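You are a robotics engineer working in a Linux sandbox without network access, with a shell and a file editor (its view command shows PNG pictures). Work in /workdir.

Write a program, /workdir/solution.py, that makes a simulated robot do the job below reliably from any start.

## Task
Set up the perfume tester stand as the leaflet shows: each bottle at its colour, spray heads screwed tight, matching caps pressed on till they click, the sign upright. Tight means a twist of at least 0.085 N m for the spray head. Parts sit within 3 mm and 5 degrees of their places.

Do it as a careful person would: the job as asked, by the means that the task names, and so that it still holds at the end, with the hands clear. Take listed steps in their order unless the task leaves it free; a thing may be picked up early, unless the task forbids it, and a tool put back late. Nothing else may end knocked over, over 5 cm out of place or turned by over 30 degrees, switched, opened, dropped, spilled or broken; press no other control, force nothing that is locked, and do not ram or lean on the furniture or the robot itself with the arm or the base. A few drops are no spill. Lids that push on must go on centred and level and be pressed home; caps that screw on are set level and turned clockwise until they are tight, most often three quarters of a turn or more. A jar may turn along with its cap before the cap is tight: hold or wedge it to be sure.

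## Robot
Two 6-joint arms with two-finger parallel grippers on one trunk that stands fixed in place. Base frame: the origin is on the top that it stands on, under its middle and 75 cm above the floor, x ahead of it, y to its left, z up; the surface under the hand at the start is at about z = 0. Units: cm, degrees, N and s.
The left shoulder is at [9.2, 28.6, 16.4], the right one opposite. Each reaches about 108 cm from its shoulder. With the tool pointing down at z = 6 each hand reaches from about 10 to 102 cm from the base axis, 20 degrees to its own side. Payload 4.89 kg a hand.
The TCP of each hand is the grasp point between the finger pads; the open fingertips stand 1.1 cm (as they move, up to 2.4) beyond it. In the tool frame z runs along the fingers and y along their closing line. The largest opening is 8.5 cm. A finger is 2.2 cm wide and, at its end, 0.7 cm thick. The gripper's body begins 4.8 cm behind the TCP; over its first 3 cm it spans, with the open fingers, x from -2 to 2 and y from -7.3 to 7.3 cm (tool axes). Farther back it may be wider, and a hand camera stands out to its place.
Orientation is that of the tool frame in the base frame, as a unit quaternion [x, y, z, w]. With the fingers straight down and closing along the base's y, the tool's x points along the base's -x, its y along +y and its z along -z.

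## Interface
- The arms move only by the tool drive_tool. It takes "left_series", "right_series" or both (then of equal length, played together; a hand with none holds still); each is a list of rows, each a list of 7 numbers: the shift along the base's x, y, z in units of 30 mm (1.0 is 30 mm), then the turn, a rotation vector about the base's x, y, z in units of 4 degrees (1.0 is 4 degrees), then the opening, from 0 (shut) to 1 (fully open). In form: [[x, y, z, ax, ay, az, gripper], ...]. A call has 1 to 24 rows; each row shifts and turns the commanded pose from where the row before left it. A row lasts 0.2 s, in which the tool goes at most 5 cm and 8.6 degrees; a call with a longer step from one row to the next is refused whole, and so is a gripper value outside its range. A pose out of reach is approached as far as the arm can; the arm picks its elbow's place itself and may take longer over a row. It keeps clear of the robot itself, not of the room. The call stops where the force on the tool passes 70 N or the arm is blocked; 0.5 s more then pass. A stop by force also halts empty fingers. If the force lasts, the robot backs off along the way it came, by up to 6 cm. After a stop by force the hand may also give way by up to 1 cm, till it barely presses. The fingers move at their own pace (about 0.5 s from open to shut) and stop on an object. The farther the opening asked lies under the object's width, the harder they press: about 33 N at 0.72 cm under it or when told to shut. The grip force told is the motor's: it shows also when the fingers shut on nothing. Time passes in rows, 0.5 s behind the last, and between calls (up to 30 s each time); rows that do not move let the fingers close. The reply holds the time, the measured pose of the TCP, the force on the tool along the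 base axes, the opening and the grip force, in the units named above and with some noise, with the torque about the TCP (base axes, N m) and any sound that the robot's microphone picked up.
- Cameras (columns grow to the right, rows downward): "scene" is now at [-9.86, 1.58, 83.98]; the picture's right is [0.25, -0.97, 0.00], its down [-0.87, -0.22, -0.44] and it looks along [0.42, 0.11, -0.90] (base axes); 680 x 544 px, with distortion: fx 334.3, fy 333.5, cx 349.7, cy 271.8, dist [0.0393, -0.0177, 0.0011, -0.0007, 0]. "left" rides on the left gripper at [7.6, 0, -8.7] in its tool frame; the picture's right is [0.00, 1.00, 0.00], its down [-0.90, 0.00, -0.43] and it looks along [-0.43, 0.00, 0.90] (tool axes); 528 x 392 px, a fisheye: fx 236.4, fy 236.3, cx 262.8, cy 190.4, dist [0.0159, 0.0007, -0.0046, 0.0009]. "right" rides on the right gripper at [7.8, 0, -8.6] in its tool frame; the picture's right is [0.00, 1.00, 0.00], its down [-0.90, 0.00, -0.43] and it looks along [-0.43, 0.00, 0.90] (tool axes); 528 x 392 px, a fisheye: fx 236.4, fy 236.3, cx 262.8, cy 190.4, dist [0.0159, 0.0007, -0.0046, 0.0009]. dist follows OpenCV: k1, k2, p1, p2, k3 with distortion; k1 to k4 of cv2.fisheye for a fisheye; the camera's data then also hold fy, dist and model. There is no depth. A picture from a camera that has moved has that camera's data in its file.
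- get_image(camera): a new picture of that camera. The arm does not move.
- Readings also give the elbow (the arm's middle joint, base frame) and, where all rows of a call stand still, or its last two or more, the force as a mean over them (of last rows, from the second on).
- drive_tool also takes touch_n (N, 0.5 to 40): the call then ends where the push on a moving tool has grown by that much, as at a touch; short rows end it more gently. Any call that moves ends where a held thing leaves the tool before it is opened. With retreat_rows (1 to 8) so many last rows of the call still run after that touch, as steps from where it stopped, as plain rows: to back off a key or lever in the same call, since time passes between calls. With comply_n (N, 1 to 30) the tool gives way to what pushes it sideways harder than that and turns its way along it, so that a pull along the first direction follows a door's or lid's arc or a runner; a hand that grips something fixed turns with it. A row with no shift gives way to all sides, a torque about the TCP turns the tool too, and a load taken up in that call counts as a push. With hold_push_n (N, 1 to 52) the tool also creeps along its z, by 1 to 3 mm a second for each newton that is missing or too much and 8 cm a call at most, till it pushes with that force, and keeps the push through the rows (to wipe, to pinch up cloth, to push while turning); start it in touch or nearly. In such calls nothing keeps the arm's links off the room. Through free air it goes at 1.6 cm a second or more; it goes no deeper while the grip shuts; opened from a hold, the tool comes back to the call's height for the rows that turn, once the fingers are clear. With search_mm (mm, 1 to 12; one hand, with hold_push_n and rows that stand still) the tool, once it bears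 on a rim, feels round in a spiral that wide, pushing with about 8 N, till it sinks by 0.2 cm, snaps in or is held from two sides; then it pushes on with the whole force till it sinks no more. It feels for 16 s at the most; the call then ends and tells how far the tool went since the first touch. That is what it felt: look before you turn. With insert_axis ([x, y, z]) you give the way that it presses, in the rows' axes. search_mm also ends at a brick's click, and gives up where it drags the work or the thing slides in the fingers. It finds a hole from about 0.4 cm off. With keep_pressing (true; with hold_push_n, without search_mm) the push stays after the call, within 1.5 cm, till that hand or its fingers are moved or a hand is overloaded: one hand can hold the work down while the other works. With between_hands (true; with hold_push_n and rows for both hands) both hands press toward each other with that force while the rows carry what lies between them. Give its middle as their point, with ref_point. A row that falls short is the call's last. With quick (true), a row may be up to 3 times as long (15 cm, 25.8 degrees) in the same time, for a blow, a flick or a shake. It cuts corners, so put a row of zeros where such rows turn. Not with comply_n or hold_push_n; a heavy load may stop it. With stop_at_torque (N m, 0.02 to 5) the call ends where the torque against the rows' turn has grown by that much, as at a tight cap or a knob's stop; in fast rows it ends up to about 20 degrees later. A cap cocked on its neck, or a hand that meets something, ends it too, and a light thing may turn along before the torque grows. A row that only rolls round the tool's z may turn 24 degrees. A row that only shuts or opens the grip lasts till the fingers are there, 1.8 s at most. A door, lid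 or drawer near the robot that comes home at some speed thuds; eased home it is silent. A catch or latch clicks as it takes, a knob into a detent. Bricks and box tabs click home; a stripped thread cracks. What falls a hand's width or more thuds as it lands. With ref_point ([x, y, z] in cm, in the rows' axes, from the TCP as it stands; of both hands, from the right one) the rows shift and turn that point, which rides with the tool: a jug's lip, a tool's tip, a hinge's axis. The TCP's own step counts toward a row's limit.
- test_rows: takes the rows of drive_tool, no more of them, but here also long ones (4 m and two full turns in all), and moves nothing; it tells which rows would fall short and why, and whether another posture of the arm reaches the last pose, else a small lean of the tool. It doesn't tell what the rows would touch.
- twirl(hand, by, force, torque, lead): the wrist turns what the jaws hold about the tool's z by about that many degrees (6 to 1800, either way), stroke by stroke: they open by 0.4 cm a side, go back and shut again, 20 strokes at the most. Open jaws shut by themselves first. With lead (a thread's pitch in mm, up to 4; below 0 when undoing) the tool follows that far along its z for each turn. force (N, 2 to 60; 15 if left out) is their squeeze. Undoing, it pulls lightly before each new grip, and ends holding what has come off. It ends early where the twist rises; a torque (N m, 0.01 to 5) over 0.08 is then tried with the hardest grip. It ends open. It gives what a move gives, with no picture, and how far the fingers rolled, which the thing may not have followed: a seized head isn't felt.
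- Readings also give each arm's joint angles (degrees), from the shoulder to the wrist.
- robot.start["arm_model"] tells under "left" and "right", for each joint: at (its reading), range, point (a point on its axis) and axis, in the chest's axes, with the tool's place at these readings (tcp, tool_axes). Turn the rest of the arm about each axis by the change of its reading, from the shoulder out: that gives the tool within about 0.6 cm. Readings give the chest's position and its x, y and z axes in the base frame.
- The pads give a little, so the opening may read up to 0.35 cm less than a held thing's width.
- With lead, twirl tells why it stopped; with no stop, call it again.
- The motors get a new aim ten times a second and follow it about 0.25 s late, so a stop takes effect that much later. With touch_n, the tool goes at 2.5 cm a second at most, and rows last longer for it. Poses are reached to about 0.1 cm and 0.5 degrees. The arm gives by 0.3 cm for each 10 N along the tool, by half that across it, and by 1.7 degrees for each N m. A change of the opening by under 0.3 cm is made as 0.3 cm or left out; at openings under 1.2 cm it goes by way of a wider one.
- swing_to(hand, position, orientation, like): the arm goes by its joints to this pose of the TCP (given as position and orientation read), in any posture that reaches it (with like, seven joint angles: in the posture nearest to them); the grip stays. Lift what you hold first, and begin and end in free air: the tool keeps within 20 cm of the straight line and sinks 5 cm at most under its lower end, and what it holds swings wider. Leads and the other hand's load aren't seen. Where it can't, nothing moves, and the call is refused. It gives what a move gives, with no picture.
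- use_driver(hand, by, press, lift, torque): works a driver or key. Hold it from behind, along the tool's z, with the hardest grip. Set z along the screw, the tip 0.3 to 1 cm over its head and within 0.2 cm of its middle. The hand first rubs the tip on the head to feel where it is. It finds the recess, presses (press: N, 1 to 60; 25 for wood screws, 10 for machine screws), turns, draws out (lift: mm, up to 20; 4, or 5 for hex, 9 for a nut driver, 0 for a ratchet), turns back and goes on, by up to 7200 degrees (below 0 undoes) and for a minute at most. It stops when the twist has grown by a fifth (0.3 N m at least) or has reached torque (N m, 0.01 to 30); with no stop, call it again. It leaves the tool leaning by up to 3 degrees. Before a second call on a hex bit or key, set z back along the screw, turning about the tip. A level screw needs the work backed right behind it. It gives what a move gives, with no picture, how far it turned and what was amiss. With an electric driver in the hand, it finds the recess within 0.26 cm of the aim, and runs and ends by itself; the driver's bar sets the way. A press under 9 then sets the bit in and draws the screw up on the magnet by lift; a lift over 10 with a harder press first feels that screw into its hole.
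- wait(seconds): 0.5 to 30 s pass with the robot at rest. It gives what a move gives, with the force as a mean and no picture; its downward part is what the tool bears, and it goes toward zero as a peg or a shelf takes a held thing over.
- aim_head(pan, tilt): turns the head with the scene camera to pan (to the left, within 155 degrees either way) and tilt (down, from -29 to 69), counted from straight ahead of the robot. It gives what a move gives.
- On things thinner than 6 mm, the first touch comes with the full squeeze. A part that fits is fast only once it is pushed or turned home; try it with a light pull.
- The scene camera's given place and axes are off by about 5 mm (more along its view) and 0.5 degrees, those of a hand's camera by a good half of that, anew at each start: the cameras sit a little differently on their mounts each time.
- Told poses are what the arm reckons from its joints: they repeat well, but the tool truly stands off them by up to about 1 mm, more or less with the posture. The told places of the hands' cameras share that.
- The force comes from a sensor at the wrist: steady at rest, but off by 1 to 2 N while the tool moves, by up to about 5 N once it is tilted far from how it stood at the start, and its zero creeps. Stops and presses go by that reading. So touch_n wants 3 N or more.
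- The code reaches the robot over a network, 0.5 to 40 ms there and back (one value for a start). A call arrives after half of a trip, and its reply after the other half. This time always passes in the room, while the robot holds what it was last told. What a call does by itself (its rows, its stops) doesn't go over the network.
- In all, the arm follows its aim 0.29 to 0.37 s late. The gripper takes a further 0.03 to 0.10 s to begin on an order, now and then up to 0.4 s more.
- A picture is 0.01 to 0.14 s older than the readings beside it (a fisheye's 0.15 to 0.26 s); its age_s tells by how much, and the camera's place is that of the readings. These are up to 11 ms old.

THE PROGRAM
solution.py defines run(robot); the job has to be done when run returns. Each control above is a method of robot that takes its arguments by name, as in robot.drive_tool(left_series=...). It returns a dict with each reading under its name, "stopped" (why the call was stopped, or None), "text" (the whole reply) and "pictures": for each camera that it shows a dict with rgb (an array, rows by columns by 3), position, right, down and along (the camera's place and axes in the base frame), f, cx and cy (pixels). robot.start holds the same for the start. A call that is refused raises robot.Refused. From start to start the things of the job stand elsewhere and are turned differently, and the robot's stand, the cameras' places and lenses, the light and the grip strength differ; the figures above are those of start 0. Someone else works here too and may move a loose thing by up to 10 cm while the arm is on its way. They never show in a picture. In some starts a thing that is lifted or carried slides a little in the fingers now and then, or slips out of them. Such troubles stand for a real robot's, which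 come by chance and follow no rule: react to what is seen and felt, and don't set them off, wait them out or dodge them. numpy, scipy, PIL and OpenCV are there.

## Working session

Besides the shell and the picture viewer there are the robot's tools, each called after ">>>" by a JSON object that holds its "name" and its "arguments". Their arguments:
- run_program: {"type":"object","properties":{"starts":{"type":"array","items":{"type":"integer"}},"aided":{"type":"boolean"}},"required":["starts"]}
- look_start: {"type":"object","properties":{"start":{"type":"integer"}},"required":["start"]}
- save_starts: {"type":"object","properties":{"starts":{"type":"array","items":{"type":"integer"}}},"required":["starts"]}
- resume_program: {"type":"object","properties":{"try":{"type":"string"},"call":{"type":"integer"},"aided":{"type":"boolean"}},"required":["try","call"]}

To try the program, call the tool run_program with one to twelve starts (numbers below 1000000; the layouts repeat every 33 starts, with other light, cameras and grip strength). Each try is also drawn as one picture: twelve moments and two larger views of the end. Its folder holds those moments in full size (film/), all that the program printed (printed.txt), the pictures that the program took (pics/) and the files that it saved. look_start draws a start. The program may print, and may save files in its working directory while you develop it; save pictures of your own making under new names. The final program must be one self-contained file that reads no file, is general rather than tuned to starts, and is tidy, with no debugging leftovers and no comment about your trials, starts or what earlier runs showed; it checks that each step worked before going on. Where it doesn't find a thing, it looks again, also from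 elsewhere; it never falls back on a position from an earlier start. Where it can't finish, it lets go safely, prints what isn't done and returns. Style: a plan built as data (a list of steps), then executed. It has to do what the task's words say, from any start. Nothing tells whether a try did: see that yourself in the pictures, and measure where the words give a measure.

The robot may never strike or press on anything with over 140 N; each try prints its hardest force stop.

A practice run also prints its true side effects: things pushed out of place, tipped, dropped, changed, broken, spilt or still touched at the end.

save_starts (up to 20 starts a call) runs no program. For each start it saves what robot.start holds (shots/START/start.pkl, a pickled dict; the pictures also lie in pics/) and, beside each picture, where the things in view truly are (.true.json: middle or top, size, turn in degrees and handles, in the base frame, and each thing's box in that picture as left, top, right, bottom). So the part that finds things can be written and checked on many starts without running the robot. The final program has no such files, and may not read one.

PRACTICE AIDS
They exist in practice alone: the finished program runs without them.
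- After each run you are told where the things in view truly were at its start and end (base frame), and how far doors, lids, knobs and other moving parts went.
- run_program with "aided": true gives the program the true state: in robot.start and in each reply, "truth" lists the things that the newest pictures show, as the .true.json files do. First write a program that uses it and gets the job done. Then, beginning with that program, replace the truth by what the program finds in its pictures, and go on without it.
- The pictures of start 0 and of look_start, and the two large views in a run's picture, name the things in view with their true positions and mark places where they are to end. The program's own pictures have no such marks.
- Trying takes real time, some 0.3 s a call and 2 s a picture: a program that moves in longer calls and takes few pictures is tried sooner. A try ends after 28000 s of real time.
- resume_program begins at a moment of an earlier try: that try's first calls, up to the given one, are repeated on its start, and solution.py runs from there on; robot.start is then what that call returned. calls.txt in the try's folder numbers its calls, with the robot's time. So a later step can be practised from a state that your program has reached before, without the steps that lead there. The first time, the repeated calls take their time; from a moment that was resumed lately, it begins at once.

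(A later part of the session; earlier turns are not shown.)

```bash
cd /workdir; cat src/p9*
```

```text
# ---------------------------------------------------------------------------------- the job

SEAT_HEIGHTS = {"bottle": POCKET_FLOOR, "head": 3.4, "cap": 7.43}
TIGHT_HEAD_HEIGHT, TIGHTENING_TORQUE, THREAD_PITCH = 2.8, 0.11, 2.5
LEAST_TURN, MOST_TURN = 300, 1400
SLOT_PLAY = 2.3


@dataclass(frozen=True)
class Step:
    action: str
    kind: str = None
    colour: str = None

    def __str__(self):
        return f"{self.action} the {Thing(self.kind, None, self.colour)}" if self.kind else self.action


PLAN = [Step("survey"),
        *(Step("seat", "bottle", colour) for colour in COLOURS),
        *(Step(action, "head", colour) for colour in COLOURS for action in ("seat", "tighten")),
        *(Step(action, "cap", colour) for colour in COLOURS for action in ("seat", "press")),
        Step("seat", "sign"),
        Step("straighten", "sign"),
        Step("check")]
TRIES_PER_STEP = 6


def seat_in_stand(kind, colour):
    return slot_place() if kind == "sign" else shift(pocket_x(colour), POCKET_ROW, SEAT_HEIGHTS[kind])


def over_pocket(colour, height, width):
    """Tool poses in the stand's frame that have the fingertips, shut to this width, at this height over a pocket."""
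    return [pointing_down((pocket_x(colour), POCKET_ROW, height + fingertip(width)), yaw) for yaw in range(0, 360, 30)]


def nearest_spin(thing, pose):
    """The pose, spun as the thing allows, that differs least from how the thing is turned now."""
    poses = pose @ spins(thing.kind)
    return poses[np.linalg.norm(turn_between(thing.pose, poses), axis=1).argmin()]


def sits_at(thing, pose):
    """Whether the part is so near its seat that it can only be in it."""
    return np.linalg.norm(thing.centre - thing.at(pose).centre) < 0.45 and angle_between(thing.axis, pose[:3, 2]) < 5


class Job:
    """The actions that the plan's steps name, and what they are made of."""

    def __init__(self, robot):
        self.scene, self.done = Scene(robot), set()
        self.left, self.right = self.scene.hands["left"], self.scene.hands["right"]

    # ------------------------------------------------------------------------------ moving parts

    def reach_for(self, hand, thing, onward):
        """Looks at the thing from nearby and brings the open fingers around it; gives the grasp."""
        scene, choices = self.scene, grasps(thing.kind)

        def ranked():
            tools, costs = grasp_costs(scene, hand, thing, squared_up(thing), choices)
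            costs += onward[:, None] + 0.0008 * np.abs(np.nan_to_num(hand.arm.joints(tools.reshape(-1, 4, 4))[:, 5])).reshape(costs.shape)
            order = [np.unravel_index(k, costs.shape) for k in np.argsort(costs, axis=None)[:12] if costs.flat[k] < np.inf]
            if not order:
                raise Setback(f"there is no room to grasp the {thing}")
            return [(choices[index[0]], tools[index]) for index in order]

        scene.bring_in(hand)
        view = scene.look_at(hand, thing, ranked()[0][1])
        scene.confirm(view, thing, RESTING)
        scene.check_neighbours(view, thing)
        hover = shift(way_out(thing.pose) * HOVER)
        for grasp, tool in ranked():
            tool = shift(-grasp.bias * thing.axis) @ tool
            opening = scene.opening_for(hand, tool, grasp.width + 3 * grasp.bias, thing)
            if scene.route(hand, hover @ tool, opening):
                scene.go(hand, [hover @ tool], opening)
                if hand.feel_to(tool, force=6, step=0.5) > 0.35:
                    hand.move_to(hover @ tool, 1.5)
                    raise Setback(f"the fingers met something on their way to the {thing}")
                return grasp
        raise Setback(f"there is no clear way to the {thing}")

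    def pick(self, hand, thing, onward):
        grasp = self.reach_for(hand, thing, onward)
        lift = shift(way_out(thing.pose) * HOVER)
        hand.take(thing, grasp.pose, grasp.width)
        self.scene.freshly_surveyed = False
        hand.move_to(lift @ hand.pose, 1.0)

    def carry_over(self, hand, places):
        """Takes the load to just above the best of the places; gives that place."""
        scene, load, options = self.scene, hand.load, []
        for place in places:
            tools, costs = grasp_costs(scene, hand, load, place, [Grasp(hand.grip, hand.held_width, 0)])
            costs += 0.0008 * np.abs(np.nan_to_num(hand.arm.joints(tools[0])[:, 5]))
            options += [(cost, tool, place) for cost, tool in zip(costs[0], tools[0]) if cost < np.inf]
        options = sorted(options, key=lambda option: option[0])[:12]
        number = scene.go(hand, (raised(tool, scene.headroom(load, place)) for _, tool, place in options))
        return options[number][2]

    def release(self, hand):
        hand.let_go(self.scene.opening_for(hand, hand.pose, hand.held_width + 0.1, hand.load))
        hand.move_to(raised(hand.pose, HOVER + 1), 1.5)

    def set_down(self, hand, places):
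        """Puts the load down at one of the places, by touch."""
        load, place = hand.load, self.carry_over(hand, places)
        with suppress(Setback):
            hand.check_grip(hand.look(), self.scene.besides(load))
        goal = nearest_spin(load, place) @ hand.grip
        hand.move_to(raised(goal, hand.pose[2, 3] - goal[2, 3]))
        hand.feel_to(raised(goal, 0.6), step=0.5)
        hand.feel_to(raised(goal, -0.15), step=0.15)
        self.release(hand)
        load.pose = nearest_spin(load, place)

    def line_up(self, hand, fixture, place_of):
        """Brings the load exactly over its place, measuring both in one picture; gives the tool's pose there."""
        scene, load = self.scene, hand.load
        for _ in range(3):
            view = hand.look()
            hand.check_grip(view, scene.besides(load))
            scene.confirm(view, fixture, SLIDING)
            scene.follow_stand()
            goal = nearest_spin(load, place_of()) @ hand.grip
            before, above = hand.pose, raised(goal, scene.headroom(load, place_of()))
            hand.move_to(above)
            if np.linalg.norm((above - before)[:2, 3]) < 0.25 and np.linalg.norm(turn_between(before, above)) < 2:
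                break
        return goal

    def lower_part(self, hand, goal, slack, force):
        """Lowers the load to the goal, feeling for the way in if it lands on a rim; tells whether it is in."""
        hand.feel_to(raised(goal, -0.1), force)
        return hand.pose[2, 3] < goal[2, 3] + slack or hand.push(force, 3, search_mm=3) < goal[2, 3] + slack

    def lower_sign(self, hand, goal, depth):
        """Slips one corner of the sign into the slot, then the rest; tells whether it is in.

        The camera sees the sign edge on, so it is first squared up on the rim, which also tells its height.
        """
        seat, corner = goal @ inverse(hand.grip), np.array([SIGN_WIDTH / 2, 0, 0])

        def tool(inward, across, sunk, slant):
            return seat @ shift(-inward, across, depth - sunk) @ turn_about(corner, Y, slant) @ hand.grip

        on_rim = tool(0, 0.72, 0, 0)
        hand.move_to(raised(on_rim, hand.pose[2, 3] - on_rim[2, 3]))
        hand.feel_to(raised(on_rim, -0.5))
        hand.grip = raised(hand.grip, hand.push(12) - on_rim[2, 3])
        hand.move(np.array([tool(0, 0.72, -0.6, 0), tool(0.35, 0, -0.6, 4), tool(0.35, 0, -0.2, 4)]))
        sways = zip(np.linspace(-0.1, 0.3, 15), np.resize((0, 0.12, 0.12, 0, -0.12, -0.12), 15))
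        corner_in = [tool(0.35, across, sunk, 4) for sunk, across in sways] + [tool(inward, 0, 0.6, 4) for inward in (0.35, 0.1, -0.15)]
        hand.follow(np.array(corner_in), touch_n=10)
        hand.follow(np.array([tool(-0.1, 0, 0.6, slant) for slant in (3, 2, 1, 0)]), touch_n=8)
        return hand.feel_to(tool(0, 0, depth + 0.1, 0), force=8, step=0.2) < 0.4

    def insert(self, hand, fixture, place_of):
        """Puts the load into its place on the fixture and lets go."""
        load = hand.load
        self.carry_over(hand, [place_of()])
        for _ in range(3):
            goal = self.line_up(hand, fixture, place_of)
            above = hand.pose
            if load.kind == "sign":
                inside = self.lower_sign(hand, goal, SLOT_DEPTH if fixture.kind == "stand" else HOLDER_TOP - BOARD_TOP)
            else:
                inside = self.lower_part(hand, goal, *{"bottle": (0.4, 6), "head": (0.3, 5), "cap": (0.6, 12)}[load.kind])
            if inside:
                return self.release(hand)
            hand.move_to(raised(hand.pose, above[2, 3] - hand.pose[2, 3]), 1.0)
        raise Setback(f"the {load} won't go into its place")

    def hover_over(self, hand, tools, opening):
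        """Goes over the nearest of the tool poses, given in the stand's frame, and checks where the stand is.

        Gives that pose in the base frame, and the picture.
        """
        scene, stand = self.scene, self.scene.the("stand")
        scene.bring_in(hand)
        tools = sorted(tools, key=lambda tool: np.linalg.norm(turn_between(hand.pose, stand.pose @ tool)))
        tool = tools[scene.go(hand, [raised(stand.pose @ tool, HOVER) for tool in tools], opening)]
        view = hand.look()
        scene.confirm(view, stand, SLIDING)
        scene.follow_stand()
        hand.move_to(raised(stand.pose @ tool, HOVER))
        return stand.pose @ tool, view

    def return_sign(self, hand):
        board = self.scene.the("board")
        self.scene.bring_in(hand)
        self.insert(hand, board, lambda: holder_place(board))

    def move_aside(self, thing, hands):
        """Takes the thing to a free place; tells whether there was a way to."""
        move = plan_moves(self.scene, thing, None, hands)
        if move.cost < np.inf:
            self.pick(move.hand, thing, move.onward)
            self.set_down(move.hand, [move.destination])
        return move.cost < np.inf

    def behind_sign(self):
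        """The parts that lie at the foot of the sign's holder."""
        sign = Thing("sign", holder_place(self.scene.the("board")))
        return [part for part in filter(self.scene.loose, self.scene.things) if part.kind != "sign" and tilt(part.pose) > 30
                and sign.distance(to_world(part.pose, body_points(part.kind))).min() < 6]

    def clear_behind_sign(self):
        """The right hand stands the sign aside and holds it while the left takes out what lies at its foot."""
        scene, hand, sign = self.scene, self.right, self.scene.the("sign")
        if hand.load is None:
            self.pick(hand, sign, np.array([grasp.cost for grasp in grasps("sign")]))
            spots = sorted(scene.table.free_spots(scene.besides(sign), 8), key=lambda spot: spot[1])
            scene.go(hand, (shift(spot + 2 * Z) @ turn(Z, yaw) @ hand.grip for spot in spots for yaw in (-90, 0, 180, 90)))
            hand.feel_to(raised(hand.pose, -2.3))
        parts = self.behind_sign()
        for _ in range(2):
            parts = [part for part in parts if not self.move_aside(part, [self.left])]
        self.return_sign(hand)

    def make_room(self, thing):
        """Takes a neighbour away, if possible one that alone keeps the fingers from the thing."""
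        scene, hands = self.scene, (self.left, self.right)

        def rank(other):
            scene.things.remove(other)
            cost = min(place_costs(scene, hand, thing, squared_up(thing)).min() for hand in hands)
            scene.things.append(other)
            return cost + 3 * (other.kind == "sign"), np.linalg.norm(other.centre - thing.centre)

        neighbours = [other for other in filter(scene.loose, scene.besides(thing)) if other.distance(thing.centre) < 12]
        for other in sorted(neighbours, key=rank):
            if other.kind != "sign" and self.move_aside(other, hands):
                return
            if other.kind == "sign" and thing in self.behind_sign():
                return self.clear_behind_sign()
        raise Setback(f"there is no room to grasp the {thing}")

    def best_move(self, thing, seat):
        move = plan_moves(self.scene, thing, seat, [self.left])
        if move.cost > 6 * MOVE_COST:
            move = plan_moves(self.scene, thing, seat, [self.left, self.right])
        return move

    # ------------------------------------------------------------------------------ the steps

    def survey(self, _step=None):
        self.scene.survey(self.left)
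        self.done -= {step for step in PLAN if step.kind and (step.kind, step.colour) not in self.scene.seated}

    def seat(self, step):
        """Brings a part to its place in the stand, by way of other places where it can't go there at once."""
        scene, local = self.scene, seat_in_stand(step.kind, step.colour)
        stand = scene.the("stand")
        parts = list(filter(scene.loose, scene.all_of(step.kind, None if step.kind == "head" else step.colour)))
        if not parts:
            raise Setback(f"the {Thing(step.kind, None, step.colour)} is nowhere to be seen")
        own = np.array([grasp.cost for grasp in grasps(step.kind)])
        thing = min(parts, key=lambda part: -1 if sits_at(part, stand.pose @ local) else
                    (place_costs(scene, self.left, part, squared_up(part)) + own).min())
        for _ in range(8):
            if sits_at(thing, stand.pose @ local):
                scene.seated[step.kind, step.colour] = thing, local
                return scene.follow_stand()
            move = self.best_move(thing, stand.pose @ local)
            if move.cost == np.inf:
                self.make_room(thing)
                continue
            self.pick(move.hand, thing, move.onward)
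            if move.last:
                self.insert(move.hand, stand, lambda: stand.pose @ local)
                thing.pose = nearest_spin(thing, stand.pose @ local)
            else:
                self.set_down(move.hand, [move.destination])
        raise Setback(f"the {thing} isn't in its place")

    def tighten(self, step):
        """Screws the spray head on till the wrist feels the torque, which mustn't come too soon."""
        scene, hand, place = self.scene, self.left, (step.kind, step.colour)
        head, tools = scene.seated[place][0], over_pocket(step.colour, SEAT_HEIGHTS["head"] + COLLAR_FOOT + 0.4, COLLAR_WIDTH)
        hand.feel_to(self.hover_over(hand, tools, COLLAR_WIDTH + 1.2)[0], force=6, step=0.5)
        del scene.seated[place]
        hand.take(head, inverse(head.pose) @ hand.pose, COLLAR_WIDTH)
        hand.let_go(COLLAR_WIDTH + 1.2)
        stopped = None
        while not stopped and head.screwed < MOST_TURN:
            stopped = hand.call("twirl", hand=hand.name, by=360, force=15, torque=TIGHTENING_TORQUE, lead=THREAD_PITCH)
            head.screwed += hand.reply["fingers rolled"]
        if "torque" in (stopped or "") and head.screwed > LEAST_TURN:
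            scene.seated[place] = head, shift(pocket_x(step.colour), POCKET_ROW, TIGHT_HEAD_HEIGHT)
            scene.follow_stand()
            return hand.move_to(raised(hand.pose, HOVER + 1), 1.5)
        hand.call("twirl", hand=hand.name, by=-head.screwed - 90, lead=-THREAD_PITCH)
        hand.take(head, inverse(head.pose) @ hand.pose, COLLAR_WIDTH)
        head.screwed = 0
        hand.move_to(raised(hand.pose, HOVER + 2), 1.0)
        raise Setback(f"the {head} hasn't gone onto its thread")

    def press(self, step):
        """Presses the cap with the shut fingertips till it clicks."""
        hand, (cap, _) = self.left, self.scene.seated[step.kind, step.colour]
        tool, _ = self.hover_over(hand, over_pocket(step.colour, SEAT_HEIGHTS["cap"] + CAP_HEIGHT, 0), 0)
        hand.touched = cap
        hand.feel_to(raised(tool, -0.3))
        for force in (15, 28, 40, 52):
            if not cap.clicked:
                hand.push(force)
        hand.move_to(raised(tool, HOVER), 1.5)
        if not cap.clicked:
            raise Setback(f"the {cap} hasn't clicked")

    def straighten(self, step):
        """The slot lets the sign lean a little either way; shutting the fingers on it stands it straight."""
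        scene, hand, place = self.scene, self.left, (step.kind, step.colour)
        sign, stand = scene.seated[place][0], scene.the("stand")
        leans = [slot_place(lean) for lean in (0, -SLOT_PLAY, SLOT_PLAY)]
        for tries_left in (3, 2, 1, 0):
            hand.call("wait", seconds=4)  # it rocks for a while
            tool, view = self.hover_over(hand, [slot_place() @ grasp.pose for grasp in grasps("sign")[:2]], 3.0)
            ratings = [rated_fit([view], sign.at(stand.pose @ lean), scene.besides(sign), IN_SLOT, (4, 2))[0] for lean in leans]
            likeliest = np.argmax([max(ratings[0], 0.35), *ratings[1:]])
            scene.seated[place] = sign, leans[likeliest]
            if likeliest == 0 or not tries_left:
                return scene.follow_stand()
            hand.feel_to(tool, step=0.5)
            hand.set_fingers(0)
            hand.set_fingers(2.0)
            hand.move_to(raised(tool, HOVER), 1.5)

    def check(self, step):
        """Looks the finished stand over; what isn't in its place goes back on the plan."""
        self.survey()
        if self.done | {step} != set(PLAN):
            raise Setback("not all is in its place")

    # ------------------------------------------------------------------------------ setbacks

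    def empty_hand(self, hand):
        if hand.load is not None and hand.load.kind == "sign":
            self.return_sign(hand)
        elif hand.load is not None:
            self.scene.survey(hand)
            self.set_down(hand, resting_places(self.scene, hand.load))

    def recover(self):
        """Empties the hands and looks around.  A sign that the right hand holds aside stays there till last."""
        self.empty_hand(self.left)
        aside = self.right.load in self.scene.all_of("sign")
        if not aside:
            self.empty_hand(self.right)
        self.survey()
        if aside:
            self.clear_behind_sign()

    def finish(self):
        """Puts down what is still held, right where it is if need be, and takes both hands away."""
        for hand in (self.left, self.right):
            with suppress(Setback):
                self.empty_hand(hand)
            with suppress(Setback):
                if hand.load is not None:
                    hand.feel_to(raised(hand.pose, 2 - hand.pose[2, 3]))
                    self.release(hand)
                self.scene.park(hand)


def run(robot):
    job, setbacks, troubled = Job(robot), dict.fromkeys(PLAN, 0), False
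    while step := next((step for step in PLAN if step not in job.done), None):
        try:
            if troubled:
                job.recover()
                troubled = False
            else:
                getattr(job, step.action)(step)
                job.done.add(step)
        except (Setback, ValueError) as setback:
            print(f"{step}: {setback}")
            setbacks[step] += 1
            troubled = True
            if setbacks[step] >= TRIES_PER_STEP:
                break
    job.finish()
    undone = [str(step) for step in PLAN if step not in job.done]
    print("Not done: " + ", ".join(undone) if undone else "The tester stand is set up.")
```

```bash
cd /workdir; cat src/p7* src/p8*
```

```text
# ---------------------------------------------------------------------------------- the scene

TRANSIT_GAP, LEAST_GAP, FINGER_ROOM = 2.0, 0.1, 0.3
PART_HEIGHT, CLUTTER_HEIGHT = BOARD_TOP + BOTTLE_HEIGHT, 28.0
WORK_AREA = 16, 43  # along x
PARKING = {"left": pointing_down((57, 33, 46)), "right": pointing_down((6, -82, 46), -110)}
SWEEPS = (  # x, y, z and backward lean of the tool for the pictures of a survey; the later ones look from elsewhere
    ((40, 40, 30.5, 22), (40, 24, 30.5, 22), (40, 8, 30.5, 22), (40, -12, 30.5, 22), (30, -12, 30.5, 0), (30, 12, 30.5, 0),
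     (32, 36, 30.5, 0)),
    ((34, 46, 24, 22), (36, 32, 24, 10), (38, 17, 24, 22), (38, 1, 24, 10), (36, -20, 28, 10), (24, -16, 28, 22),
     (22, 2, 26, 22), (24, 18, 24, 22), (27, 30, 24, 12)))
WANTED = [("bottle", colour, 1) for colour in COLOURS] + [("cap", colour, 1) for colour in COLOURS] + [("head", None, 4)]


def way_out(pose):
    """The direction in which the fingers come to a part and leave with it."""
    return pose[:3, 2] if tilt(pose) < 30 else Z


class TableMap:
    """Where the cloth was seen.  All else is clutter, taken as a steep hill, and beyond the work area as a wall."""

    def __init__(self):
        self.low = np.array([-6, -60, 0])
        self.cells = self.low + np.stack(np.meshgrid(np.arange(90), np.arange(140), [0], indexing="ij"), axis=-1)[:, :, 0]
        self.bare = np.zeros(self.cells.shape[:2], bool)
        self.room = np.full(self.bare.shape, -CLUTTER_HEIGHT)

    def covered_by(self, things, height, margin):
        return np.any([thing.distance(self.cells + Z * height) < margin for thing in things], axis=0)

    def add(self, views, things):
        points = self.cells.reshape(-1, 3)
        cloth, counts = np.zeros((2, len(points)))
        for view in views:
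            shown, rows, columns = view.shows(points, things)
            cloth += shown * view.paints[PAINTS.index("cloth"), rows, columns]
            counts += shown
        bare = (cloth > 0.5 * counts).reshape(self.bare.shape) | self.covered_by(things, 0.4, 1.5)
        self.bare |= ndimage.binary_opening(ndimage.binary_closing(bare, iterations=2), iterations=2)
        edge = np.flatnonzero(self.bare.sum(0) > 10).max()
        free = self.bare.copy()
        free[:, edge - 2:edge + 12] = True  # the air beside the table's edge
        self.room = ndimage.distance_transform_edt(free) - ndimage.distance_transform_edt(~free)

    def distance(self, points):
        room = ndimage.map_coordinates(self.room, np.moveaxis((points - self.low)[..., :2], -1, 0), order=1, mode="nearest")
        height, slope = points[..., 2], ramp(WORK_AREA[1] - points[..., 0], -6, 0) / 3
        return np.minimum(height, np.maximum(0.95 * (room + slope * height), height - CLUTTER_HEIGHT))

    def free_spots(self, things, count):
        """Level places with the most room around them, apart from each other."""
        board = self.covered_by([thing for thing in things if thing.kind == "board"], 0.4, 0)
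        step = ndimage.binary_dilation(board) & ~ndimage.binary_erosion(board)
        room = ndimage.distance_transform_edt(self.bare & ~step & ~self.covered_by(things, 2.0, 0.8))
        room[(self.cells[..., 0] < WORK_AREA[0]) | (self.cells[..., 0] > WORK_AREA[1])] = 0
        for _ in range(count):
            best = np.unravel_index(room.argmax(), room.shape)
            if room[best] < 3.5:
                return
            yield self.cells[best]
            room[np.linalg.norm(self.cells - self.cells[best], axis=2) < 8] = 0


class Scene:
    """All that is known of the room, and the moves through it that touch nothing."""

    def __init__(self, robot):
        self.hands = {name: Hand(robot, name) for name in PARKING}
        self.things, self.table, self.mast = [], TableMap(), Thing("mast", np.eye(4))
        self.seated = {}  # (kind, colour of the place): the thing and its pose in the stand's frame
        self.freshly_surveyed = False

    def other(self, hand):
        return next(other for other in self.hands.values() if other is not hand)

    def all_of(self, kind, colour=None):
        return [thing for thing in self.things if thing.kind == kind and colour in (None, thing.colour)]

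    def the(self, kind, colour=None):
        if not self.all_of(kind, colour):
            raise Setback(f"the {Thing(kind, None, colour)} is nowhere to be seen")
        return self.all_of(kind, colour)[0]

    def besides(self, *things):
        return [thing for thing in self.things if thing not in things]

    def at_rest(self, but=None):
        return [thing for thing in self.besides(but) if not thing.held]

    def loose(self, thing):
        return not (thing.held or thing.kind in FIXTURES or thing in [seated for seated, _ in self.seated.values()])

    def follow_stand(self):
        for thing, local in self.seated.values():
            thing.pose = self.the("stand").pose @ local

    # ------------------------------------------------------------------------------ keeping clear

    def gaps(self, hand, poses, width, ignore=None, load=None, leeway=0.0):
        """For each tool pose, the least room around the hand; minus infinity where the robot itself is in the way.

        The load is given as points in the tool's frame.  The leeway narrows the margins to the robot itself.
        """
        near, links, spare = hand.arm.body(poses, width)
        usable = spare > -leeway
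        gaps, poses, near, links = np.full(len(poses), -np.inf), poses[usable], near[usable], links[usable]
        near[..., 3] += 0.03 * np.maximum(np.linalg.norm(near[..., :3] - poses[:, None, :3, 3], axis=2) - 3, 0)
        bulk = np.concatenate([near[:, (near[:1, :, 3] > 1.5).any(0)], links], axis=1)
        if load is not None:
            near = np.concatenate([near, np.pad(to_world(poses, load), ((0, 0), (0, 0), (0, 1)))], axis=1)
        centres, reach = near[..., :3].copy(), near[..., 3] + 2 * TRANSIT_GAP
        room = self.table.distance(centres)
        for thing in self.besides(ignore, hand.load):
            close = cdist([thing.centre], centres.reshape(-1, 3)).reshape(room.shape) < thing.shape.reach + reach
            room[close] = np.minimum(room[close], thing.distance(centres[close]))
        other = self.other(hand)
        theirs = np.concatenate(other.arm.body(other.pose[None], other.width)[:2], axis=1)[0]
        theirs = np.vstack([theirs[theirs[:, 3] > 1.5], [*to_world(other.pose, -4 * Z), 8]])
        apart = (cdist(bulk[..., :3].reshape(-1, 3), theirs[:, :3]) - theirs[:, 3]).min(1).reshape(bulk.shape[:2]) - bulk[..., 3]
        spare = np.min([apart.min(1) - 2.5, (self.mast.distance(centres) - near[..., 3]).min(1) - 1.5,
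                        (self.mast.distance(links[..., :3]) - links[..., 3]).min(1) - 0.3], axis=0)
        gaps[usable] = np.where(spare > -leeway, (room - near[..., 3]).min(1), -np.inf)
        return gaps

    def opening_for(self, hand, tool, width, thing):
        """An opening that leaves the fingers about as much room outside as inside."""
        poses = np.array([shift(way_out(thing.pose) * height) @ tool for height in (0, 1, 3)])
        roomy = (room for room in (0.7, 0.55, 0.4) if self.gaps(hand, poses, width + 2 * room, thing, leeway=2).min() > room - 0.2)
        return min(width + 2 * next(roomy, FINGER_ROOM), FULL_OPENING)

    def headroom(self, thing, place):
        """How high over the place the thing is well clear of all around it."""
        points = to_world(place, hull_points(thing.kind))
        clear = (height for height in np.arange(2, 9, 0.25)
                 if all(other.distance(points + Z * height).min() > 1.5 for other in self.besides(thing)))
        return next(clear, 9)

    def route(self, hand, goal, width):
        """The lowest clear way to the goal, as poses that rise, and poses that cross and come down.

        A long way stays over the height of any part, as one may have been moved into it.
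        """
        start, wide = hand.pose, max(width, hand.width)
        load = np.zeros((0, 3)) if hand.load is None else to_local(hand.grip, hull_points(hand.load.kind))
        lowest = min(start[2, 3], goal[2, 3])
        if np.linalg.norm((goal - start)[:2, 3]) > 8:
            points = np.vstack([load, gripper_balls(FULL_OPENING)[:, :3]])
            lowest = max(lowest, PART_HEIGHT + TRANSIT_GAP - min((points @ pose[2, :3]).min() for pose in (start, goal)))
        for leeway, height, curved in product((0, 0.6), np.arange(lowest, 54, 3), (False, True)):
            first, last = (raised(pose, max(height - pose[2, 3], 0)) for pose in (start, goal))
            gaps = partial(self.gaps, hand, load=load, leeway=leeway)
            if gaps(np.array([first, last]), wide).min() < TRANSIT_GAP:
                continue
            across = hand.arm.glide(first, last, curved)
            if gaps(across, wide).min() >= TRANSIT_GAP and gaps(straight(last, goal, 1.5), width).min() >= LEAST_GAP:
                return straight(start, first), np.concatenate([across, across[-1:], straight(last, goal)])
        return None

    def go(self, hand, goals, opening=None):
        """Goes to the first of the goals that has a clear way; gives its number."""
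        for number, goal in enumerate(goals):
            route = self.route(hand, goal, hand.width if opening is None else opening)
            if route is not None:
                if row_lengths(hand.pose, route[0][-1]) > 0.05:
                    hand.move(route[0])
                hand.opening = hand.opening if opening is None else opening
                hand.move(route[1])
                return number
        raise Setback(f"the {hand.name} hand has no clear way")

    def park(self, hand):
        if hand.load is None and row_lengths(hand.pose, PARKING[hand.name]) > 1:
            self.go(hand, [PARKING[hand.name]], FULL_OPENING)

    def bring_in(self, hand):
        """Gets the other hand out of the way and this one's camera ready."""
        self.park(self.other(hand))
        if not hand.calibrated:
            self.calibrate(hand, [])

    # ------------------------------------------------------------------------------ looking

    def look_from(self, hand, poses):
        """Pictures from those of the poses, or from a little higher, that the hand can get to."""
        views = []
        for pose in poses:
            goals = [raised(pose, by) for by in (0, 4, 8, 14)]
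            opening = FULL_OPENING if hand.load is None else None
            if any(self.route(hand, goal, opening or hand.width) for goal in goals):
                self.go(hand, goals, opening)
                views.append(hand.look(close=False))
                if hand.load is not None:
                    views[-1].cover(hand.load)
        if len(views) < 2:
            raise Setback(f"the {hand.name} hand has no clear way to look around")
        return views

    def look_at(self, hand, thing, then):
        """A close picture of the thing from where it shows best and the next pose is near."""
        poses = np.array([pointing_down(to_world(then, Z * 2), yaw) @ turn(Y, lean) @ shift(-Z * distance)
                          for yaw, lean, distance in product(range(0, 360, 30), (-15, 0, 20), (7, 10, 14, 19))])
        poses = poses[self.gaps(hand, poses, FULL_OPENING) > TRANSIT_GAP]
        points, costs = to_world(thing.pose, hull_points(thing.kind)), []
        for pose in poses:
            eye = to_world(pose, hand.eye)
            hidden = np.any([other.depth(eye, unit(points - eye), 0.1) < np.linalg.norm(points - eye, axis=1) - 0.5
                             for other in self.besides(thing)], axis=0)
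            roll = np.ptp(np.nan_to_num(hand.arm.joints(np.array([pose, then]))[:, 5]))
            costs.append(hidden.mean() + 0.02 * np.linalg.norm(eye - thing.centre) + 0.0006 * roll)
        self.go(hand, poses[np.argsort(costs)[:12]], FULL_OPENING)
        return hand.look()

    def confirm(self, view, thing, spread):
        """Brings the thing's pose up to date from a close picture that must bear it out."""
        rating, pose = rated_fit([view], thing.at(thing.pose), self.besides(thing), spread, (8, 5, 3, 2))
        if rating < 0.35:
            raise Setback(f"the {thing} isn't where it was")
        thing.pose = pose

    def check_neighbours(self, view, thing):
        """Makes sure that no loose part has been moved since the survey, and may be in the fingers' way."""
        for other in filter(self.loose, self.besides(thing)):
            if np.linalg.norm(other.centre - thing.centre) < 16 and not self.freshly_surveyed:
                trial, rest = other.at(other.pose), self.besides(other)
                fit([view], [trial], rest, RESTING, (4, 2))
                shares = view.support(trial, rest)
                if len(shares) > 30 and shares.mean() < 0.25:
                    raise Setback(f"the {other} isn't where it was")

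    def calibrate(self, hand, views):
        """Finds how the camera sits on its mount, from pictures of the stand with the wrist turned three ways."""
        stand = self.the("stand")
        middle = stand.pose[:3, 3]
        bearing = heading(middle - hand.arm.base) + 14 * hand.arm.side
        views = views + self.look_from(hand, [pointing_down(middle + Z * height, bearing + yaw) @ shift(-4 * X)
                                              for yaw, height in ((-90, 17), (0, 26), (90, 17))])
        others = self.at_rest()
        if self.other(hand).calibrated:
            fit(views, [stand], others, (0.01, 0.01, 0, 0, 0, 0.02), (10, 8, 6, 4, 3, 2, 1.5), with_mount=True)
        else:
            fit(views, [stand, self.the("board")], others, SLIDING, (8, 6, 4, 3, 2, 1.5), with_mount=True)
        if support(views[-3:], stand, others) < 0.5:
            hand.mount = np.zeros(6)
            raise Setback("the stand isn't where it was")
        hand.calibrated = True

    def missing(self):
        return [(kind, colour, count - len(self.all_of(kind, colour))) for kind, colour, count in WANTED
                if len(self.all_of(kind, colour)) < count]

    def survey(self, hand):
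        """Checks all that is known and looks for all that isn't, from further places while something is missing."""
        self.park(self.other(hand))
        for sweep in SWEEPS:
            views = self.look_from(hand, [pointing_down(place) @ turn(Y, lean) for *place, lean in sweep])
            if self.update_fixtures(views):
                self.table.add(views, self.at_rest())
                if not hand.calibrated:
                    self.calibrate(hand, views)
                self.update_parts(views)
                self.table.add(views, self.at_rest())
                if not self.missing() and self.all_of("sign"):
                    break
        self.freshly_surveyed = True

    def update_fixtures(self, views):
        for kind in FIXTURES:
            for fixture in self.all_of(kind):
                fit(views, [fixture], self.at_rest(), SLIDING, (6, 4, 3, 2))
                if support(views, fixture, self.at_rest()) < 0.5:
                    self.things.remove(fixture)
            if not self.all_of(kind):
                found = find(Space(views, [], 0.8, 4), kind, None, [thing for thing in self.things if thing.kind in FIXTURES])
                if not found:
                    return False
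                fit(views, found, [], SLIDING, (3, 2))
                self.things += found
        self.follow_stand()
        return True

    def update_parts(self, views):
        for place, (thing, _) in list(self.seated.items()):
            shares = np.concatenate([view.support(thing, self.at_rest()) for view in views])
            felt = thing.kind == "head" or thing.clicked
            if not felt and len(shares) > 40 and shares.mean() < 0.22:
                del self.seated[place]
        for thing in filter(self.loose, list(self.things)):
            rating, thing.pose = rated_fit(views, thing.at(thing.pose), self.at_rest(thing), RESTING, (3, 2))
            if rating < ENOUGH_SUPPORT[thing.kind] + 0.07:
                self.things.remove(thing)
        if not self.all_of("sign"):
            self.things += find_sign(views, self.the("board"), self.the("stand"), self.at_rest())
        if self.missing():
            space = Space(views, self.at_rest(), 0.4, 11)
            for kind, colour, count in self.missing():
                self.things += find(space, kind, colour, self.at_rest(), count)


# ---------------------------------------------------------------------------------- grasps

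HOVER = 5.0
GRIP_PLACES = {  # kind: width, height of the grip point, and how far the fingertips go past it from above
    "bottle": (BOTTLE_WIDTH, 4.9, 0.8), "cap": (CAP_WIDTH, 2.5, 0.45), "head": (COLLAR_WIDTH, 5.3, 0.4)}
SEATING_LEAN = {"bottle": 15, "cap": 15, "head": 75, "sign": 0}
MOVE_COST, RIGHT_HAND_COST = 1.0, 1.5


@dataclass(eq=False)
class Grasp:
    """A tool pose in a part's frame.  The lean is that of the fingers from the part's axis.

    With a bias the open fingers stand that far toward the part's foot, so that its top is touched first.
    """
    pose: np.ndarray
    width: float
    lean: float
    cost: float = 0.0
    bias: float = 0.0


def end_pinches(low, high, past, cost, roll=0, yaw=0, aside=0.0, bias=0.0):
    """The two grasps that close along a part's axis on what lies between two heights, for where no other fits."""
    middle, length = shift(Z * (low + high) / 2) @ turn(Z, roll) @ turn(X, 90), high - low
    return [Grasp(middle @ turn(Z, side + yaw) @ shift(aside, 0, past - fingertip(length)), length, 90, cost, bias) for side in (0, 180)]


@lru_cache
def grasps(kind):
    if kind == "sign":
        return [Grasp(pointing_down((x, 0, SIGN_HEIGHT - 0.6), yaw), SIGN_THICKNESS, 0, abs(x) / 4)
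                for x, yaw in product((0, -2, 2), (0, 180))]
    (width, height, depth), found = GRIP_PLACES[kind], []
    for lean in range(-165, 181, 15):
        sine, cosine = np.abs([np.sin(np.radians(lean)), np.cos(np.radians(lean))])
        above_table = (width / 2 - 0.28 - 1.1 * cosine) / max(sine, 1e-6)
        deep = depth + 0.5 * sine if above_table < -0.15 else min(depth + 0.5 * sine, above_table)
        for past, cost in ((deep, max(0.3 - deep, 0)), (deep - 0.65, 0.5))[:1 + (sine > 0.9)]:
            pose = shift(Z * height) @ turn(Y, 180 + lean) @ shift(Z * (past - fingertip(width)))
            found.append(Grasp(pose, width, abs(lean), cost + 0.002 * abs(lean)))
    if kind == "head":  # beside or over the tube
        for yaw, aside in product((0, -15, 15), (0, -0.5, 0.5, -1.4, 1.4)):
            past, cost, bias = (0.45, 0.8, 0) if abs(aside) > 1 else (-0.24, 1.2 + abs(aside), 0.3)
            found += end_pinches(COLLAR_FOOT, HEAD_HEIGHT, past, cost + abs(yaw) / 20, yaw=yaw, aside=aside, bias=bias)
    elif kind == "cap":
        found += end_pinches(0, CAP_HEIGHT, 0.85, 1.5)
    else:
        found += [Grasp(pointing_down((aside, 0, height - depth + fingertip(width))), width, 0, 0.6) for aside in (-0.8, 0.8)]
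        for roll in range(-30, 46, 15):
            found += end_pinches(0, BOTTLE_HEIGHT, 0.9, 2.5, roll=roll)
    return found


@lru_cache
def spins(kind):
    """The turns about its axis that leave a part as it was."""
    return np.array([turn(Z, angle) for angle in np.arange(0, 360, {"bottle": 90, "cap": 15, "head": 7.5, "sign": 360}[kind])])


def squared_up(thing):
    """The pose of a round part with its x level, so that one of its spins has level fingers."""
    level = np.cross(Z, thing.axis)
    if thing.kind in ("bottle", "sign") or np.linalg.norm(level) < 0.02:
        return thing.pose
    return thing.pose @ turn(Z, heading(level @ thing.pose[:3, :3]))


def grasp_costs(scene, hand, thing, pose, choices):
    """For each grasp and spin, the tool pose that holds the thing at this pose, and how awkward that is."""
    tools = pose @ spins(thing.kind) @ np.array([grasp.pose for grasp in choices])[:, None]
    widths, biases = np.array([(grasp.width, grasp.bias) for grasp in choices]).T
    leans, closing = 180 - tilt(tools), np.abs(tools[..., 2, 1])
    costs = np.where((leans < 72) & (closing < 0.45), 0.008 * leans + closing, np.inf)
    roomiest = np.full(costs.shape, 1.3)
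    for (width, bias), height in product(set(zip(widths, biases)), (None, 0, 0.7, 2, 4, 7, 11, 15)):
        left = (costs < np.inf) & ((widths == width) & (biases == bias))[:, None]
        if left.any():
            opening, rise = (width, 0) if height is None else (width + 2 * FINGER_ROOM + 4 * bias, height)
            gaps = scene.gaps(hand, shift(way_out(pose) * min(rise, HOVER) + Z * max(rise - HOVER, 0)) @ tools[left], opening, thing)
            costs[left] += np.where(gaps < LEAST_GAP, np.inf, 0)
            roomiest[left] = np.minimum(roomiest[left], np.maximum(gaps, 0) + (rise == 0))
    return tools, costs + 1.4 * (1.3 - roomiest) ** 2


def place_costs(scene, hand, thing, pose):
    """For each grasp, how awkward it is at best with the thing at this pose."""
    return grasp_costs(scene, hand, thing, pose, grasps(thing.kind))[1].min(1)


# ---------------------------------------------------------------------------------- planning

@dataclass
class Move:
    """The next move of a part: the cost of all its moves, and of each grasp from the destination on."""
    cost: float
    hand: Hand
    destination: np.ndarray
    onward: np.ndarray
    last: bool


def resting_places(scene, thing, count=5):
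    """Poses in which the part could be put down on the way."""
    turns = [turn(Z, yaw) @ turn(X, 90) for yaw in range(0, 360, 45)]
    if thing.kind != "head":
        turns = [np.eye(4), turn(Z, 45)][:1 + (thing.kind == "bottle")] + turns[::2]
    spots = list(scene.table.free_spots(scene.besides(thing), count))
    if not spots:
        raise Setback(f"there is no room to put the {thing} down")
    poses = np.array([shift(spot) @ turned @ shift(-thing.shape.centre) for spot in spots for turned in turns])
    places = list(settled(thing.kind, poses, scene.things))
    if thing.kind == "head":
        holes = [scene.the("board").pose @ shift(RACK_ROW, (k - 1.5) * RACK_PITCH, RACK_TOP - COLLAR_FOOT) for k in range(4)]
        places += [hole for hole in holes if all(other.distance(to_world(hole, Z * 7.6)) > 1.5 for other in scene.besides(thing))]
    return places


def plan_moves(scene, thing, seat, hands):
    """The first of the cheapest moves, three at most, that bring the thing to its seat.

    With no seat given, the first move puts it aside, where it can be taken up well.
    """
    own = np.array([grasp.cost for grasp in grasps(thing.kind)])
    unfit = np.array([np.inf if grasp.lean > SEATING_LEAN[thing.kind] else max(-grasp.pose[2, 0], 0)  # the camera aims best from above
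                      for grasp in grasps(thing.kind)])

    def costs_at(pose):
        return np.array([place_costs(scene, hand, thing, pose) for hand in hands])

    aside, moving = seat is None, MOVE_COST + own + np.array([[RIGHT_HAND_COST * (hand.name == "right")] for hand in hands])
    start, places, onward = costs_at(squared_up(thing)), [seat], [moving + unfit + (0 if aside else costs_at(seat))]
    if (aside or (start + onward[0]).min() > 2.2 * MOVE_COST) and start.min() < np.inf:
        places += resting_places(scene, thing)
        resting = [costs_at(place) for place in places[1:]]
        for _ in range(2):
            best = np.min(onward, axis=0)
            onward = onward[:1] + [moving + costs + (costs + best).min() for costs in resting]
    totals = start + np.array(onward)
    totals[0] += np.inf if aside else 0
    place, number, _ = np.unravel_index(totals.argmin(), totals.shape)
    return Move(totals.min(), hands[number], places[place], onward[place][number], place == 0)
```

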